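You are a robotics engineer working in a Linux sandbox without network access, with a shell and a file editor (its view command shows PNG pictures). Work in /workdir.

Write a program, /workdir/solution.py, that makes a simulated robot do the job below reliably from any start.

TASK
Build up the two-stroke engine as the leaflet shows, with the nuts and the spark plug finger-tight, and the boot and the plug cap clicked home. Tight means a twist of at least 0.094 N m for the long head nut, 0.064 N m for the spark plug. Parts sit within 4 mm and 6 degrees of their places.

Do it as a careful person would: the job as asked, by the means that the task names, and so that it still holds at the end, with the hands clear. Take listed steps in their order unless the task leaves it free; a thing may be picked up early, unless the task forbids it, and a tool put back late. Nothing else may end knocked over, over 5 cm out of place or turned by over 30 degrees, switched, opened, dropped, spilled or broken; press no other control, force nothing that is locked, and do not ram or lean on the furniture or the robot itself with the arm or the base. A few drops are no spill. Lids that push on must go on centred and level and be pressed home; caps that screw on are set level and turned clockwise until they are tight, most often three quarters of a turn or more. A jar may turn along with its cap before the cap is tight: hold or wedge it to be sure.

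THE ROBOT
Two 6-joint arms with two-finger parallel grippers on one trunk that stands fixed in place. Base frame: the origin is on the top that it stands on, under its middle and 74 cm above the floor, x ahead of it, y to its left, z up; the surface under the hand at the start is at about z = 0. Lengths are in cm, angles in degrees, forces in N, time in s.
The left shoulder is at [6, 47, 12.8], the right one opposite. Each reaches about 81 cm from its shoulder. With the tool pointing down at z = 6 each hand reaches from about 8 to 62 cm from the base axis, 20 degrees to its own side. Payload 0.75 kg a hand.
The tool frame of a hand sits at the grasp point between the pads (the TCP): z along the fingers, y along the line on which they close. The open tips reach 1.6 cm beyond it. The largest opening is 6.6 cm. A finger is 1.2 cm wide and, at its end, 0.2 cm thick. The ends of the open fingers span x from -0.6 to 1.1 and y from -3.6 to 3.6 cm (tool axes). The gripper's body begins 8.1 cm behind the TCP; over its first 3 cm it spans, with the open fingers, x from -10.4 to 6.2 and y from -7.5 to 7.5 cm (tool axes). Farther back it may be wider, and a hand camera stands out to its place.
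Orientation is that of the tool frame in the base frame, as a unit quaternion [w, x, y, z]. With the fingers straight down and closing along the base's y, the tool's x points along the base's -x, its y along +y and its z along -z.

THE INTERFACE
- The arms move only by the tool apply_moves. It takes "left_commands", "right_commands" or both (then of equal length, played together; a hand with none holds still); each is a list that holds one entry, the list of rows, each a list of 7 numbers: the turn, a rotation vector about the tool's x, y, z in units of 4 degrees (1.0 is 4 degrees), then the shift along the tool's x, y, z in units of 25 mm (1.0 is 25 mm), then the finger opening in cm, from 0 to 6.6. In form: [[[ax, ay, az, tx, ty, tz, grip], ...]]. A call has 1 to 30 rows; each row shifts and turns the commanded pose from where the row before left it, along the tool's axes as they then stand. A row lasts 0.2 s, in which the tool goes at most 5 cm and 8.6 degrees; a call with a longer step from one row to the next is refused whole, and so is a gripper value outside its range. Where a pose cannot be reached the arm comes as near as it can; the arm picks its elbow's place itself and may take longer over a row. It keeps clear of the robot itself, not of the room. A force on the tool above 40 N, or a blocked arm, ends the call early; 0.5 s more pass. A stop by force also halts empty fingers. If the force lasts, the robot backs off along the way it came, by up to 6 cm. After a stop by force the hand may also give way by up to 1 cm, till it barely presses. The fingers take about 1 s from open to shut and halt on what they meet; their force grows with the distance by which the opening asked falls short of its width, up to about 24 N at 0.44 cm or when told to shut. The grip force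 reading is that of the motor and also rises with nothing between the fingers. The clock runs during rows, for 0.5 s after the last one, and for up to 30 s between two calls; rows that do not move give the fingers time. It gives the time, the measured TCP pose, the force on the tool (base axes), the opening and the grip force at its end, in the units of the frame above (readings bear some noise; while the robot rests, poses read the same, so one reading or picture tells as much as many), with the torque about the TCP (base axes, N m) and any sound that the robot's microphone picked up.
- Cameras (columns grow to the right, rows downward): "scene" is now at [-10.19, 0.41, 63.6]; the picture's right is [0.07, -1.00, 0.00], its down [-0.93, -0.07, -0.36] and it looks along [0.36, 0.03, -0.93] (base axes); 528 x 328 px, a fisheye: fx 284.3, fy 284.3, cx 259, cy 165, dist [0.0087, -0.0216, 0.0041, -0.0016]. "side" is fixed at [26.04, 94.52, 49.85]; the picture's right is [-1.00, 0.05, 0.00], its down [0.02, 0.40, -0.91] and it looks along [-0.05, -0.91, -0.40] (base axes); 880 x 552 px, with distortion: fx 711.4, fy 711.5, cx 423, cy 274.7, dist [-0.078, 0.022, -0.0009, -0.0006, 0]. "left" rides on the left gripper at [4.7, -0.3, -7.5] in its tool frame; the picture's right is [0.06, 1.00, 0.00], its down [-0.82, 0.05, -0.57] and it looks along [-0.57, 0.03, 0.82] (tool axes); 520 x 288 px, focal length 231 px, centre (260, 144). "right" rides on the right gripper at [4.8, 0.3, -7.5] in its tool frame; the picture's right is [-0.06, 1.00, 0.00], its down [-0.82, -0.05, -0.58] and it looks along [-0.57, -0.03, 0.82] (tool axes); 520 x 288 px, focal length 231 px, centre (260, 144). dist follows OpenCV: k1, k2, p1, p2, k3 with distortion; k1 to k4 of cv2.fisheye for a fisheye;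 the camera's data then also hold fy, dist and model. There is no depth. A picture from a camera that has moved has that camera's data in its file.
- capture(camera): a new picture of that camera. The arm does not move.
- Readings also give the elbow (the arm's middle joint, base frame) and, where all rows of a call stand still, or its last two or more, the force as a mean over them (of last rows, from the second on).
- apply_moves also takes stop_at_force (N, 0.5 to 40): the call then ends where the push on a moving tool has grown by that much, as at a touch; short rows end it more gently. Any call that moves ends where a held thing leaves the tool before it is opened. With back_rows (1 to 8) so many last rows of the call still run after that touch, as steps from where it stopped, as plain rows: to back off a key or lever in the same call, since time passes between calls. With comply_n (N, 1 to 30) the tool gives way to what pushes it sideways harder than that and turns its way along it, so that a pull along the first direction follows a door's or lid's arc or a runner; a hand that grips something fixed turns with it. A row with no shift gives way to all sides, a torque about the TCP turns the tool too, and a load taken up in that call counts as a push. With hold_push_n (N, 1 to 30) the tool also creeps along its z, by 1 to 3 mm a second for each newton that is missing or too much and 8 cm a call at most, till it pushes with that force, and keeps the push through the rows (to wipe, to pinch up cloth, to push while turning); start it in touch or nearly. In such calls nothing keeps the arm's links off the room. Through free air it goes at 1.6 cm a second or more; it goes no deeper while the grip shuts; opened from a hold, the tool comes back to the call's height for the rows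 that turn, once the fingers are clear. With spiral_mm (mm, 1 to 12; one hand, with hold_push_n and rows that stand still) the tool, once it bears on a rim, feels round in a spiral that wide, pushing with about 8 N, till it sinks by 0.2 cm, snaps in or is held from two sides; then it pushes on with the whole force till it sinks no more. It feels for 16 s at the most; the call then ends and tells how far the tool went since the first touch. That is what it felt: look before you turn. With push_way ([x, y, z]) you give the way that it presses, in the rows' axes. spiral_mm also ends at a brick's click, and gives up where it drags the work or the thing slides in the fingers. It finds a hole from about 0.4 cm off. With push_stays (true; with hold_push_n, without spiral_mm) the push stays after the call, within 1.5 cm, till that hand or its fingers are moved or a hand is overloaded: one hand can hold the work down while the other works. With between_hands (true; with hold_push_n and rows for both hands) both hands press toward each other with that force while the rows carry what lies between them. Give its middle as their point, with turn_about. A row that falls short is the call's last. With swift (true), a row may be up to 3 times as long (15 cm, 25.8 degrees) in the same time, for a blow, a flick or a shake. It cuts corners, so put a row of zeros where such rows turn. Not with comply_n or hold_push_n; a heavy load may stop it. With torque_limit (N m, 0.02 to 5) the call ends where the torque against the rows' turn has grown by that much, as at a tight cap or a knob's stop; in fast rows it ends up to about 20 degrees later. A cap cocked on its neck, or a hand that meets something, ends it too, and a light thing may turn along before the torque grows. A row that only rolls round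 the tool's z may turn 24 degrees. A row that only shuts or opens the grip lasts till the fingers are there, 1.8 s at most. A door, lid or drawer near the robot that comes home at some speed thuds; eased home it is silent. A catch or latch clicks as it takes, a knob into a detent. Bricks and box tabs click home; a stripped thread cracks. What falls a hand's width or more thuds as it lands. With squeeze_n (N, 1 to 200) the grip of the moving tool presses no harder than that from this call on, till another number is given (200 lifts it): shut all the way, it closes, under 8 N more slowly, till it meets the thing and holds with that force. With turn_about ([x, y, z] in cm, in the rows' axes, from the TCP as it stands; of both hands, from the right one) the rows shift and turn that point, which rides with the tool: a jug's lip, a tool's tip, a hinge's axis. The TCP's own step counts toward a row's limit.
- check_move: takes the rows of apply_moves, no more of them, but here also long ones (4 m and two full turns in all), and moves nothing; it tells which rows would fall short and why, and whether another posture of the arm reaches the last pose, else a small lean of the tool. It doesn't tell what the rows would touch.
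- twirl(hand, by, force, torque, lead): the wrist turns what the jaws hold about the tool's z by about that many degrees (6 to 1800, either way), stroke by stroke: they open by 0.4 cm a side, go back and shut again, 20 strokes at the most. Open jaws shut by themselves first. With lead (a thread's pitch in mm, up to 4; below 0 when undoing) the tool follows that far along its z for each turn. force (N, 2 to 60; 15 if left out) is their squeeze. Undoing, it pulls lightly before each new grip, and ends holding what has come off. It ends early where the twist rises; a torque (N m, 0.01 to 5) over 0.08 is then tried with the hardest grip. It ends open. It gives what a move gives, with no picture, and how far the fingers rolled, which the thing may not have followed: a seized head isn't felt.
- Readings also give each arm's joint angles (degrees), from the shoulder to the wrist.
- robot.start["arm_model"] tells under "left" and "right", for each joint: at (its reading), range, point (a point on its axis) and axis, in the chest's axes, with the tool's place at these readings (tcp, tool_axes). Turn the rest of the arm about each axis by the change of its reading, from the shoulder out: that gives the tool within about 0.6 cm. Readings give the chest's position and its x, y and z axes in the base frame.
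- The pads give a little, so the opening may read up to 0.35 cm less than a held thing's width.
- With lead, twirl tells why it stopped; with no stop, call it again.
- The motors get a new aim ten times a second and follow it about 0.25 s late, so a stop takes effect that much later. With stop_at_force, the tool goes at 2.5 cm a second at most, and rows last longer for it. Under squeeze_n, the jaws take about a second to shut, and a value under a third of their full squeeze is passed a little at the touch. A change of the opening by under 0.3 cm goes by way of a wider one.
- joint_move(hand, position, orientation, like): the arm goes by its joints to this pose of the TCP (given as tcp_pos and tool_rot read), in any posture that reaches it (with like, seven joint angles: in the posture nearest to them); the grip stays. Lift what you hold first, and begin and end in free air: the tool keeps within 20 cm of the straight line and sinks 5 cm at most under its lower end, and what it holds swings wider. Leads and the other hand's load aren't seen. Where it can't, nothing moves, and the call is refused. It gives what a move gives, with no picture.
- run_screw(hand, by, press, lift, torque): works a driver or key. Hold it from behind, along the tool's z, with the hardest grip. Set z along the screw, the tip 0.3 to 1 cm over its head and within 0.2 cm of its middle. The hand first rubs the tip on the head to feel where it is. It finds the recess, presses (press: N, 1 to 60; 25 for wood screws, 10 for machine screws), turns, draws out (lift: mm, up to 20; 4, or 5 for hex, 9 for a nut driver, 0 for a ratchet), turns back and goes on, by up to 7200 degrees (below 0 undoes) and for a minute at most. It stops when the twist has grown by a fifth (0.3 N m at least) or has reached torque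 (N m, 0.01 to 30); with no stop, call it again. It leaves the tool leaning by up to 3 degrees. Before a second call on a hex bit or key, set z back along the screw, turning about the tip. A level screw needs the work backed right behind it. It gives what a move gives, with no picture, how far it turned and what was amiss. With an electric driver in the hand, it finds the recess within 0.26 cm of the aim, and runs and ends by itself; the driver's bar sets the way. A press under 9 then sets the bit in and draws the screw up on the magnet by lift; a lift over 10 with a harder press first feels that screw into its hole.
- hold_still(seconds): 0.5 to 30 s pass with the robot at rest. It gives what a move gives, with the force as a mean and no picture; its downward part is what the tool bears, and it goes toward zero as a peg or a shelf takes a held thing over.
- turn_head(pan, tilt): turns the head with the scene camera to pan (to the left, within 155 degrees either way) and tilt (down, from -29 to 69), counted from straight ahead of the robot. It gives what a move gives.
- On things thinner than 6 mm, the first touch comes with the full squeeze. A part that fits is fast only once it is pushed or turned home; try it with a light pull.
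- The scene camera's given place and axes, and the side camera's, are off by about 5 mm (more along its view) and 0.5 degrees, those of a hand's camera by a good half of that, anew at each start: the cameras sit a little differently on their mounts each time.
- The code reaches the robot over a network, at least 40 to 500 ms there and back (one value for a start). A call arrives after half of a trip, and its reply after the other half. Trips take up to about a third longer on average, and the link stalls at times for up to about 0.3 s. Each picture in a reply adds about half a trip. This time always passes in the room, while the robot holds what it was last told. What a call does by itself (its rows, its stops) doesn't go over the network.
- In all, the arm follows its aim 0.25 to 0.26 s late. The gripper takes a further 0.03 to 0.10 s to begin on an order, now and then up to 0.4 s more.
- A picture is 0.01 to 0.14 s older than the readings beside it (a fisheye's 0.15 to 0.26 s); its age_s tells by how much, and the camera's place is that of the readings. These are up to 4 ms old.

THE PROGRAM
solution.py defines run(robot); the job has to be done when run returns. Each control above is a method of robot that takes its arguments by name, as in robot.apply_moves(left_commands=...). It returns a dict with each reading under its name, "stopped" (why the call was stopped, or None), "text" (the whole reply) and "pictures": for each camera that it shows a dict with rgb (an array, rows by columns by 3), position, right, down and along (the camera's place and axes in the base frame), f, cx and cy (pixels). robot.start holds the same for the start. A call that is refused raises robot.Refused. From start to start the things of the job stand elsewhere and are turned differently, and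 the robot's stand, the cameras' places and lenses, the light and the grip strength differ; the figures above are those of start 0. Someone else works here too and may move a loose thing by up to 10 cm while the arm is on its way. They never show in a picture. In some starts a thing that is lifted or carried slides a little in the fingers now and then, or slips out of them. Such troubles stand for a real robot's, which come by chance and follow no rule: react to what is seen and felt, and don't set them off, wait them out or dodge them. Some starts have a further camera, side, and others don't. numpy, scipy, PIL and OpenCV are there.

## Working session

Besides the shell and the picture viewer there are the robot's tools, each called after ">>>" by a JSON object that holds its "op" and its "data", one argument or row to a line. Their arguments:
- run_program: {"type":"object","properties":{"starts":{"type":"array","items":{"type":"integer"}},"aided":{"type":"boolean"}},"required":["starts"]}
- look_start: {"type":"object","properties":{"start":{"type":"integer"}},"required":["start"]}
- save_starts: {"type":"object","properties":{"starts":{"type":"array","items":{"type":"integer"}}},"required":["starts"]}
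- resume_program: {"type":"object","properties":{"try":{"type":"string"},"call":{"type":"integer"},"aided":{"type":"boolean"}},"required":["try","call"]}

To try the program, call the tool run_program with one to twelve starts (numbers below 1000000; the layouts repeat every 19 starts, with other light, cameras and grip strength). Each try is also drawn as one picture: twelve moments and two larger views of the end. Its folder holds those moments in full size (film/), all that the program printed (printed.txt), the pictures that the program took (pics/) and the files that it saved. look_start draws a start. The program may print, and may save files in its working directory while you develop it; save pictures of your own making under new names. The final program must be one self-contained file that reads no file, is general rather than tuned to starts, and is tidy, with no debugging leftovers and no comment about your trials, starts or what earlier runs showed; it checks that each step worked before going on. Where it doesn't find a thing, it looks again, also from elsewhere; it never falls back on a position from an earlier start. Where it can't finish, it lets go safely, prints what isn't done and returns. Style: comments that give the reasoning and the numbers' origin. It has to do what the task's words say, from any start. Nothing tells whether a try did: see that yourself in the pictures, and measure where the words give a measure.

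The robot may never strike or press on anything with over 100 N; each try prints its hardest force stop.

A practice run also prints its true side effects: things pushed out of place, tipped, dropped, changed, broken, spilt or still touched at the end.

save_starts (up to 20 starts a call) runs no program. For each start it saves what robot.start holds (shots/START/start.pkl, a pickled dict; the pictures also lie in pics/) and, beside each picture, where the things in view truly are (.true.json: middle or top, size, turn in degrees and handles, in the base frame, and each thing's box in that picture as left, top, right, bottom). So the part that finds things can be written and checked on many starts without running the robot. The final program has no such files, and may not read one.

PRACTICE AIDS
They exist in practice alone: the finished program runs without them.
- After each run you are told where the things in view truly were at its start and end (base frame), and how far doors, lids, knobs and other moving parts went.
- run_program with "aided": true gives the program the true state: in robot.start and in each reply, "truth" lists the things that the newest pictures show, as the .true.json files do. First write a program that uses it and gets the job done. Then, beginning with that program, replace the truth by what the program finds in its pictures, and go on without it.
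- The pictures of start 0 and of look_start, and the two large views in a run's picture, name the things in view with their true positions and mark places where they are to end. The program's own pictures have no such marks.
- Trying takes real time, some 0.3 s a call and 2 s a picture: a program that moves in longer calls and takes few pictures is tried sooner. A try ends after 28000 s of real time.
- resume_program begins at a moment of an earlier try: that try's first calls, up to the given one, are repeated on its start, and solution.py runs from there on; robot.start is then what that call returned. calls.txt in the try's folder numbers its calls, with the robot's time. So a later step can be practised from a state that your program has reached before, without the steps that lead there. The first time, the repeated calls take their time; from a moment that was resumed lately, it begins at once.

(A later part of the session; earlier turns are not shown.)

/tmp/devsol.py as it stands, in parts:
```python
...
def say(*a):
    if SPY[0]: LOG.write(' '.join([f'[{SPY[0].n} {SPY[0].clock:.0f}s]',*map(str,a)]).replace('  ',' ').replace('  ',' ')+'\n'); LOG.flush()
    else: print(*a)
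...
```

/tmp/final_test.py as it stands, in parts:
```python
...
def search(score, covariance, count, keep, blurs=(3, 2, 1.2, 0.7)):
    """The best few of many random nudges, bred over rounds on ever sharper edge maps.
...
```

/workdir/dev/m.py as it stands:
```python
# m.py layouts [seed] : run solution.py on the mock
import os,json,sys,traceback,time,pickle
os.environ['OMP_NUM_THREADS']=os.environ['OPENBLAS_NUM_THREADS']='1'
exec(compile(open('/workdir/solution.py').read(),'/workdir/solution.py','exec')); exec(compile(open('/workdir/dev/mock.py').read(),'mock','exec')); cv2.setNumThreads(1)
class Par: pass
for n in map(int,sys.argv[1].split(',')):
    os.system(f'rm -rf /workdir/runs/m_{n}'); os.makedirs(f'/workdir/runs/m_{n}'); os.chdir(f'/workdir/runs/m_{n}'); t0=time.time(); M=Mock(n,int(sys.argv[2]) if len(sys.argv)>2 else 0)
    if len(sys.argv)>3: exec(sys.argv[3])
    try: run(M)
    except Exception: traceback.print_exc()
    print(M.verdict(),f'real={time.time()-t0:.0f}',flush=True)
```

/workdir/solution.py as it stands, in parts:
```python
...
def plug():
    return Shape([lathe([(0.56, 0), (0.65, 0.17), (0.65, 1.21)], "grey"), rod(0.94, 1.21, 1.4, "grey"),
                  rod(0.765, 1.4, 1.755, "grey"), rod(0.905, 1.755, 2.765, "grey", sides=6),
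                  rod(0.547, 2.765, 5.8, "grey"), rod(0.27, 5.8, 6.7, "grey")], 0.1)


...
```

```bash
cd /workdir; ls -la --time-style=full-iso . src dev | cut -c24- | head -130; wc -l solution.py; head -12 solution.py; grep -c "say(" solution.py; md5sum solution.py; find /workdir/runs /tmp -name "solution.py" 2>/dev/null | xargs -r md5sum | tail -20
```

```text
ent   4096 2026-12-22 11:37:58.316699590 +0000 .
ot    4096 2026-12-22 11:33:04.548928384 +0000 ..
ent   3900 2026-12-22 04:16:06.422545217 +0000 NOTES.md
ent   4096 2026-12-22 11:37:58.316699590 +0000 __pycache__
ent   4096 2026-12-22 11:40:07.204693801 +0000 dev
ent   4096 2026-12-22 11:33:04.560712782 +0000 pics
ent   4096 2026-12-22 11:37:28.288700938 +0000 runs
ent   4096 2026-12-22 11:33:12.728712415 +0000 shots
ent 130921 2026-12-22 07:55:36.588955012 +0000 solution.py
ent   4096 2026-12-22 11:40:07.204693801 +0000 src
ent   4096 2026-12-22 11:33:04.548928384 +0000 start0



t    4096 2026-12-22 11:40:07.204693801 +0000 .
t    4096 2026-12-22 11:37:58.316699590 +0000 ..
t    1019 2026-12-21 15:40:22.641458597 +0000 ba.py
t   17485 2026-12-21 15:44:06.935022071 +0000 ba0.pkl
t    3514 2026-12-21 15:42:26.437422133 +0000 ba2.py
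t    1525 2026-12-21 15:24:32.233458597 +0000 cam.py
t    8141 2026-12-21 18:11:01.175046258 +0000 common.py
t    1480 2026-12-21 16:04:13.037458597 +0000 dv.py
t     707 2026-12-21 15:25:02.057458597 +0000 e1.py
t    2130 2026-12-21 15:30:45.162492837 +0000 e2.py
t    2931 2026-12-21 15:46:51.145644949 +0000 e3.py
t     321 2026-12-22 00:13:09.194042822 +0000 ed.py
t   12889 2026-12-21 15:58:03.409458597 +0000 fing.pkl
t    3161 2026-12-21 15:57:37.453458597 +0000 fing.py
t    3839 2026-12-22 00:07:58.778032124 +0000 fit3.py
t    5388 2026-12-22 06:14:07.694789268 +0000 harness.py
t    6570 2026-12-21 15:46:51.151760178 +0000 lib0.py
t     740 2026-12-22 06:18:33.454798427 +0000 m.py
t 3580909 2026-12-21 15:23:48.829458597 +0000 m0.png
t 3705694 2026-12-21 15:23:49.089458597 +0000 m1.png
t 4312751 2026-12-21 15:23:49.377458597 +0000 m2.png
t     175 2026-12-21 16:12:23.649458597 +0000 mk.sh
t   16556 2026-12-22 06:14:58.563141464 +0000 mock.py
t    1348 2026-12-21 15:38:56.593458597 +0000 model0.py
t    4890 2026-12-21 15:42:26.441458597 +0000 model1.py
t     525 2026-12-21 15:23:48.169458597 +0000 mont.py
t    4577 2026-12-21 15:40:50.874994420 +0000 p0.pkl
t     813 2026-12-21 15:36:17.269458597 +0000 sheet.py
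t    1236 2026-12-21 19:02:46.871341946 +0000 show.py
t     771 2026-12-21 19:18:05.612667016 +0000 t.py
t    1237 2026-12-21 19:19:13.180669345 +0000 t2.py
t     611 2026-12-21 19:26:44.662182164 +0000 t3.py
t     614 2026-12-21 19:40:34.120851826 +0000 t4.py
t    1514 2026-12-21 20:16:16.508787328 +0000 t5.py
t    1342 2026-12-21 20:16:58.784788785 +0000 t6.py
t     603 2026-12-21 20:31:08.524818070 +0000 t7.py
t     884 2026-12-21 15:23:47.841458597 +0000 tab.py
t    1662 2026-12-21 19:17:21.970088382 +0000 tf.py
t    2089 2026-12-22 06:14:58.563819560 +0000 tp.py
t 3327867 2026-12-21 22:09:43.717021934 +0000 v.png
t 1550640 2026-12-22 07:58:38.748093190 +0000 v1.png
t    1998 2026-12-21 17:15:42.836413952 +0000 x1.py
t    1384 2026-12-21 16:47:59.788356636 +0000 x2.py
t    4192 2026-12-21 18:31:30.683964181 +0000 x3.py
t     512 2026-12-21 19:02:46.876635352 +0000 x4.py
t     767 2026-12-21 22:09:38.565021756 +0000 x5.py
t    1763 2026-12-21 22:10:43.709024001 +0000 x6.py
t    1365 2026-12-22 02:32:09.622386522 +0000 x7.py



t  4096 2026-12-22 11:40:07.204693801 +0000 .
t  4096 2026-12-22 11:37:58.316699590 +0000 ..
t 10412 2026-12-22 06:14:58.537573365 +0000 a_geometry.py
t 10821 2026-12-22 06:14:58.544269162 +0000 b_vision.py
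t 10393 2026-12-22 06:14:07.640895085 +0000 c_things.py
t  4783 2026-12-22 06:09:57.634836065 +0000 d_belief.py
t 14182 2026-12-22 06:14:58.560378743 +0000 e_arm.py
t 18582 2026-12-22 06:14:07.646706566 +0000 f_scene.py
t  6734 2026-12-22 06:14:58.548089623 +0000 g_finding.py
t 19721 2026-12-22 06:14:58.550738884 +0000 h_parts.py
t 17556 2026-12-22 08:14:40.045153176 +0000 i_hands.py
t 15924 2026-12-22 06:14:58.558208590 +0000 j_mating.py
t  4486 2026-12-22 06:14:58.562130498 +0000 k_run.py
2484 solution.py
"""Builds up the two-stroke engine in the leaflet's order.

The arms' readings are off by far more than the parts' play, so all is done by eye. Models of the
things are fitted to the edges in the pictures, and one filter keeps track of both the things'
poses and the arms' errors. Each part is found, gripped, looked at in the fingers and offered to
its seat. A look, a click or the twist then shows that it is home; if not, the step is done again.
"""
import contextlib
import functools
import itertools
import re
from collections import Counter
0
af1ce41c7cd83ba692a3537c81c4e0b3  solution.py
d0e23df1c459a8597cbeca8a32eda530  /workdir/runs/008_start2/solution.py
6037dd3bd0900ff2af7da5e536a9ed1d  /workdir/runs/017_start89/solution.py
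6037dd3bd0900ff2af7da5e536a9ed1d  /workdir/runs/017_start87/solution.py
b920fe868826aa7903a9a7209d4119d4  /workdir/runs/014_start28/solution.py
bf4e9c6a4651c1ee7c68e61879d6d973  /workdir/runs/004_start0/solution.py
6037dd3bd0900ff2af7da5e536a9ed1d  /workdir/runs/017_start77/solution.py
1044d3fd20a04f4a5511b1e9db6f4dec  /workdir/runs/007_start5/solution.py
6037dd3bd0900ff2af7da5e536a9ed1d  /workdir/runs/017_start84/solution.py
b920fe868826aa7903a9a7209d4119d4  /workdir/runs/014_start26/solution.py
b920fe868826aa7903a9a7209d4119d4  /workdir/runs/014_start20/solution.py
28a44c229e494bcda0fc82e6024124fb  /workdir/runs/010_start8/solution.py
6037dd3bd0900ff2af7da5e536a9ed1d  /workdir/runs/017_start85/solution.py
0fc7172e396d4940dae6d08581e0b637  /workdir/runs/015_start54/solution.py
380497d139bea5ca5cc646affc76d45f  /workdir/runs/016_start60/solution.py
73dcf2a0067b0b59cdf55fd3484880e8  /workdir/runs/005_start10/solution.py
b920fe868826aa7903a9a7209d4119d4  /workdir/runs/014_start30/solution.py
6037dd3bd0900ff2af7da5e536a9ed1d  /workdir/runs/017_start79/solution.py
0fc7172e396d4940dae6d08581e0b637  /workdir/runs/015_start38/solution.py
380497d139bea5ca5cc646affc76d45f  /workdir/runs/016_start67/solution.py
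f8aba2fc36ced0c77771b9e4b17cab9f  /workdir/runs/009_start12/solution.py
```

```bash
ls -la --time-style=full-iso /tmp | cut -c24- | head -80; for d in /tmp/src_backup*; do echo $d $(ls $d | wc -l); done; cd /workdir; du -sh runs shots dev; find runs -type f | wc -l; find runs/020* runs/019* -type f | sed 's/.*\.//' | sort | uniq -c; df -h /workdir | tail -1
```

```text
t      4096 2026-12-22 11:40:11.580693605 +0000 .
t      4096 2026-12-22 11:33:04.548928384 +0000 ..
nt      250 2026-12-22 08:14:44.223038670 +0000 a.txt
nt     1180 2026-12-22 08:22:56.631055641 +0000 b.txt
nt     4096 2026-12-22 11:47:54.584672812 +0000 bash_jobs.1000
t      4096 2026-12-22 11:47:54.583697281 +0000 bash_tool_ba973602-e32b-441a-bad6-46d29bc12bfb
nt    17513 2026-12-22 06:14:07.570789264 +0000 e1.py
nt 12286151 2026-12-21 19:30:09.860691977 +0000 found19.pkl
nt 12071603 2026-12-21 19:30:25.320692510 +0000 found20.pkl
nt 12404790 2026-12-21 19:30:36.184692884 +0000 found22.pkl
nt 13340483 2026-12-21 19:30:48.520693309 +0000 found25.pkl
nt 11730818 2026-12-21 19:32:16.200696331 +0000 found26.pkl
nt 13125741 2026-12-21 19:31:51.752695488 +0000 found28.pkl
nt 12852979 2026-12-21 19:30:10.900692013 +0000 found29.pkl
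nt 12240625 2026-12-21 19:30:22.420692410 +0000 found30.pkl
nt 12182813 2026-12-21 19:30:32.856692769 +0000 found32.pkl
nt 12541612 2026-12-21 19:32:03.804695904 +0000 found34.pkl
nt 11691904 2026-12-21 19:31:03.048693810 +0000 found35.pkl
nt 13191501 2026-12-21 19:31:15.116694226 +0000 found36.pkl
nt       47 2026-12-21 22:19:26.029042003 +0000 free.txt
nt      824 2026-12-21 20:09:08.204772566 +0000 m10.txt
nt     5469 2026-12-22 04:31:30.302577058 +0000 m3.txt
nt      993 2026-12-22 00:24:38.102066565 +0000 m_a.txt
nt      231 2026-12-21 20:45:21.248847459 +0000 mock_a.txt
nt     1311 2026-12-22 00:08:17.406032766 +0000 plug.txt
nt     4096 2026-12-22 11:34:12.684709722 +0000 src_backup_1
nt     4096 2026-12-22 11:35:03.376707446 +0000 src_backup_2
nt     4096 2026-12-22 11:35:57.696705006 +0000 src_backup_3
nt     4096 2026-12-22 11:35:57.696705006 +0000 src_backup_4
nt     4096 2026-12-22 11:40:08.764693731 +0000 src_backup_5
nt     4096 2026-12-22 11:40:08.764693731 +0000 src_backup_6
nt     4096 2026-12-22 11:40:08.764693731 +0000 src_backup_7
nt     4096 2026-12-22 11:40:08.764693731 +0000 src_backup_8
nt    42278 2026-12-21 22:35:27.353840797 +0000 top.txt
nt     2208 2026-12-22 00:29:28.774076582 +0000 tp.txt
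nt     4096 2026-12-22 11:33:39.832711198 +0000 w
/tmp/src_backup_1 9
/tmp/src_backup_2 11
/tmp/src_backup_3 11
/tmp/src_backup_4 11
/tmp/src_backup_5 0
/tmp/src_backup_6 0
/tmp/src_backup_7 0
/tmp/src_backup_8 0
5.7G	runs
78M	shots
16M	dev
11706
/dev/vda        252G  7.4G   74G  10% /
```

```bash
cd /workdir; cp -p solution.py dev/final_020.py; python -m py_compile solution.py && tail -18 solution.py
cat > dev/final.py <<'EOF'
# the final build: the sources without the development statements, with a check for undefined and unused names
import glob,re,ast,builtins,sys,symtable
t=''.join(open(f).read() for f in sorted(glob.glob('/workdir/src/[a-z]_*.py')))
t=''.join(l for l in t.splitlines(True) if not re.match(r'\s*(say|mishap)\(',l))
tree=ast.parse(t); open(sys.argv[1] if len(sys.argv)>1 else '/workdir/solution.py','w').write(t)
top=symtable.symtable(t,'s','exec'); G={s.get_name() for s in top.get_symbols() if s.is_assigned() or s.is_imported() or s.is_namespace()}
def walk(tab):
    for s in tab.get_symbols():
        if s.is_global() and s.is_referenced() and s.get_name() not in G and not hasattr(builtins,s.get_name()): print('undefined',s.get_name(),tab.get_name())
    for c in tab.get_children(): walk(c)
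walk(top)
names=lambda n,c:{x.id for x in ast.walk(n) if isinstance(x,ast.Name) and isinstance(x.ctx,c)}
print('unused globals',sorted(G-names(tree,ast.Load)))
for f in ast.walk(tree):
    if isinstance(f,ast.FunctionDef):
        u=(names(f,ast.Store)|{a.arg for a in f.args.args})-names(f,ast.Load)-{'_','self'}
        if u: print('unused',f.name,u)
print('long',[i+1 for i,l in enumerate(t.split('\n')) if len(l)>120],'lines',t.count('\n'))
print('words',[l.strip() for l in t.split('\n') if re.search(r'\b(truth|tru\(|open\(|pickle|trial|layout|debug|TODO|start \d)',l)])
EOF
python dev/final.py /tmp/final_test.py; diff dev/final_020.py /tmp/final_test.py; grep -n "def grasp\|def close\|def jaws\|def grip" -A22 dev/mock.py | cut -c1-230 | head -50
```

```text
            scene.park(arm)
        except (Trouble, scene.robot.Refused) as trouble:
            print(f"clearing away: {trouble}")
            scene.mishaps += 1


def run(robot):
    scene, steps = Scene(robot), list(STEPS)
    try:
        take_stock(scene)
        while steps:
            build_in(scene, *steps[0])
            del steps[0]
        print("The engine is built up.")
    except Exception as trouble:    # whatever the cause, the hands are still taken clear
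        print(f"Stopped, because {trouble}. Not built in: {', '.join(name for name, _ in steps)}.")
    if scene.crankcase:
        clear_away(scene)
unused globals ['run']
long [] lines 2490
words []
1810a1811,1814
>     if part.name == "nut":
>         # One that has rolled against the mat's edge can only be fetched away by its two ends.
>         across = pose(part.shape.middle, turn(90 * X)) @ grip_poses(0, (90, 270), range(-180, 180, 10))
>         sets.append((across, part.shape.high[2]))
1846c1850,1852
<             cost += (np.maximum(np.abs(lean) - 60, 0) + np.maximum(np.abs(lean - 29) - 50, 0)) / 5
---
>             # A steep lean is worst for the plug, whose thread is 4 cm from the pinch and has little play.
>             steep = np.maximum(np.abs(lean) - 60, 0) + np.maximum(np.abs(lean - 29) - 50, 0)
>             cost += steep / (2 if part.name == "spark plug" else 5)
91:    def jaws(s,side,g):
92-        a=s.A[side]; o=a['held']
93-        if o is not None and g>a['w']: a['held']=o.hand=None; a['gf']=0; s.drop(o) if not any(b['held'] is o for b in s.A.values()) else None
94-        elif o is not None: return
95-        p=s.pinched(side) if g<a['w'] else None
96-        if p and p[1]>g:
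97-            o=p[0]; F=s.tool(side)
98-            if o.seat is None: o.T=pose(-F[:3,1]*p[2])@o.T
99-            if abs(p[2])>.35: s.note(f'{o.name} shoved {p[2]:.2f} by the jaws')
100-            a.update(held=o,rel=inv(F)@o.T,w=p[1]-.04,gf=26); o.hand=side
101-        else: a['w']=g; a['gf']=0
102-    def servo(s,side):
103-        a=s.A[side]; qa=inverse(a['sh'],a['aim']); q=a['q']
104-        if np.abs(forward(a['sh'],qa)[0]-a['aim']).max()>.05 or (qa<(-175,-104,2,-175,-105,-175)).any() or (qa>(175,70,178,175,126,175)).any(): return False
105-        if np.abs(qa-q).max()>45: s.note('JOINT JUMP %s'%(qa-q).round())
106-        fake=Par(); fake.shoulder=a['sh']; fake.drag_terms=lambda q,w:Arm.drag_terms(fake,q,w); fake.jacobian=lambda q,p:Arm.jacobian(fake,q,p); fake.drag=np.r_[a['g'],np.zeros(12)]; fake.load=None
107-        o=a['held']; e=qa-Arm.lead(fake,q,push=np.r_[0,0,WEIGHTS.get(o.name,.1) if o else 0,0,0,0])-q
108-        q=q+(np.abs(e)>a['fr']*1.05)*(e-np.sign(e)*a['fr']+s.rng.normal(size=6)*.05); a['F']=np.zeros(3); a['tq']=np.zeros(3)
109-        if o is not None:
110-            T=s.tool(side,q)@a['rel']; seat0,click0=o.seat,o.click; T2=s.contact(o,T,0); dz=(T2-T)[2,3]
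111-            if abs(dz)>.02 and o.click==click0:
112-                J=Arm.jacobian(fake,q,a['rel'][:3,3]); dq=J[2]/STIFFNESS; q=q+dq*dz/(J[2]@dq); o.seat=seat0
113-                T=s.tool(side,q)@a['rel']; T2=s.contact(o,pose(-dz*Z)@T,0); a['F']=10*dz*Z
```

```bash
cd /workdir; sed -i "s#open('/workdir/solution.py').read(),'/workdir/solution.py'#open(os.environ.get('SOL','/workdir/solution.py')).read(),os.environ.get('SOL','/workdir/solution.py')#" dev/m.py; cat src/[a-z]_*.py dev/harness.py > /tmp/devsol.py; export SOL=/tmp/devsol.py
timeout 570 python dev/m.py 7 2 'o=[p for p in M.parts if p.name=="spark plug"][0]; m=place(o.T,o.shape.middle); print(o.T[:3,2]); o.T=pose(m,turn(180*Z))@pose(-m)@o.T if o.T[0,2]<0 else o.T; o.T=pose(m,turn((18-bearing(o.T[:,2]))*Z))@pose(-m)@o.T; print(o.T[:3,2])' > /tmp/m7.txt 2>&1 &
timeout 570 python dev/m.py 12 2 'N=[p for p in M.parts if p.name=="nut"]; R=turn(90*X)
for o,at in zip(N,((15,-8,.645),(-13,-5,.645))): o.T=M.E@pose(at,R)@pose(-o.shape.middle)' > /tmp/m12.txt 2>&1; wait; cat /tmp/m7.txt /tmp/m12.txt; grep -h "plan spark" runs/m_7/log.txt | cut -c1-170;  grep -h "plan nut\|MISHAP\|stock nut" runs/m_12/log.txt | cut -c1-170
```

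```text
[-0.9  -0.29  0.31]
[0.9  0.29 0.31]
nut: tight after 2157 degrees
nut: tight after 2157 degrees
nut: tight after 2169 degrees
nut: tight after 2157 degrees
spark plug: tight after 1441 degrees
The engine is built up.
calls 617 clock 1375.6 real 154 cpu 152 MB 307
layout 7: DONE t=1376 calls=618 pics=140 events=[] real=156
nut: tight after 2157 degrees
nut: tight after 2161 degrees
      MOCK[432] nut let go 0.00 over the floor, rocks 4 deg
nut: tight after 2160 degrees
      MOCK[530] nut let go 0.00 over the floor, rocks 3 deg
nut: tight after 2157 degrees
spark plug: tight after 1441 degrees
The engine is built up.
calls 670 clock 1524.8 real 187 cpu 188 MB 310
layout 12: DONE t=1525 calls=671 pics=156 events=[] real=189
[531 1182s] plan spark plug right [11.87] lean 65 final True [3.48 2.38] 
[543 1209s] plan spark plug right [8.59] lean 65 final True [0. 2.31] 
[61 146s] stock nut [ 36.18 -17.  2.04] 0
[61 146s] stock nut [ 18.07 -14.23 2.06] 1
[61 146s] stock nut [16.54 -3.17 0.68] 93
[61 146s] stock nut [44.56 -6.08 0.65] 92
[294 599s] plan nut right [2.62] lean 45 final True [2.69 2.79] 
[303 616s] plan nut right [0.57] lean 45 final True [0. 2.73] 
[352 752s] plan nut right [1.96] lean 15 final True [3.69 2.79] 
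[364 778s] plan nut right [0.73] lean 15 final True [0. 2.53] 
[416 914s] plan nut right [ inf 31.82] lean 0 final False [3.48 4.68] (array([ 46. , -47.14, 0.63]), 90)
[425 930s] plan nut right [ inf 16.96] lean -54 final False [0. 4.66] (array([ 46. , -45.14, 0.63]), 90)
[434 953s] plan nut right [5.83] lean 45 final True [3.89 2.59] 
[443 970s] plan nut right [0.48] lean 45 final True [0. 2.72] 
[515 1165s] plan nut right [ inf 31.7] lean 0 final False [3.48 4.68] (array([ 44.57, -46.99, 0.63]), 90)
[524 1182s] plan nut right [ inf 17.07] lean -28 final False [0. 4.65] (array([ 40.99, -18.57, 1.53]), 90)
[532 1199s] plan nut right [5.89] lean 45 final True [3.89 2.29] 
[541 1216s] plan nut right [0.52] lean 45 final True [0. 2.21] 
```

```bash
cd /workdir; python dev/final.py; cp solution.py dev/final_021.py; python -m py_compile solution.py; md5sum solution.py
```

```text
unused globals ['run']
long [] lines 2490
words []
8da946900388b2fcbe3de8df0d5fb8a9  solution.py
```

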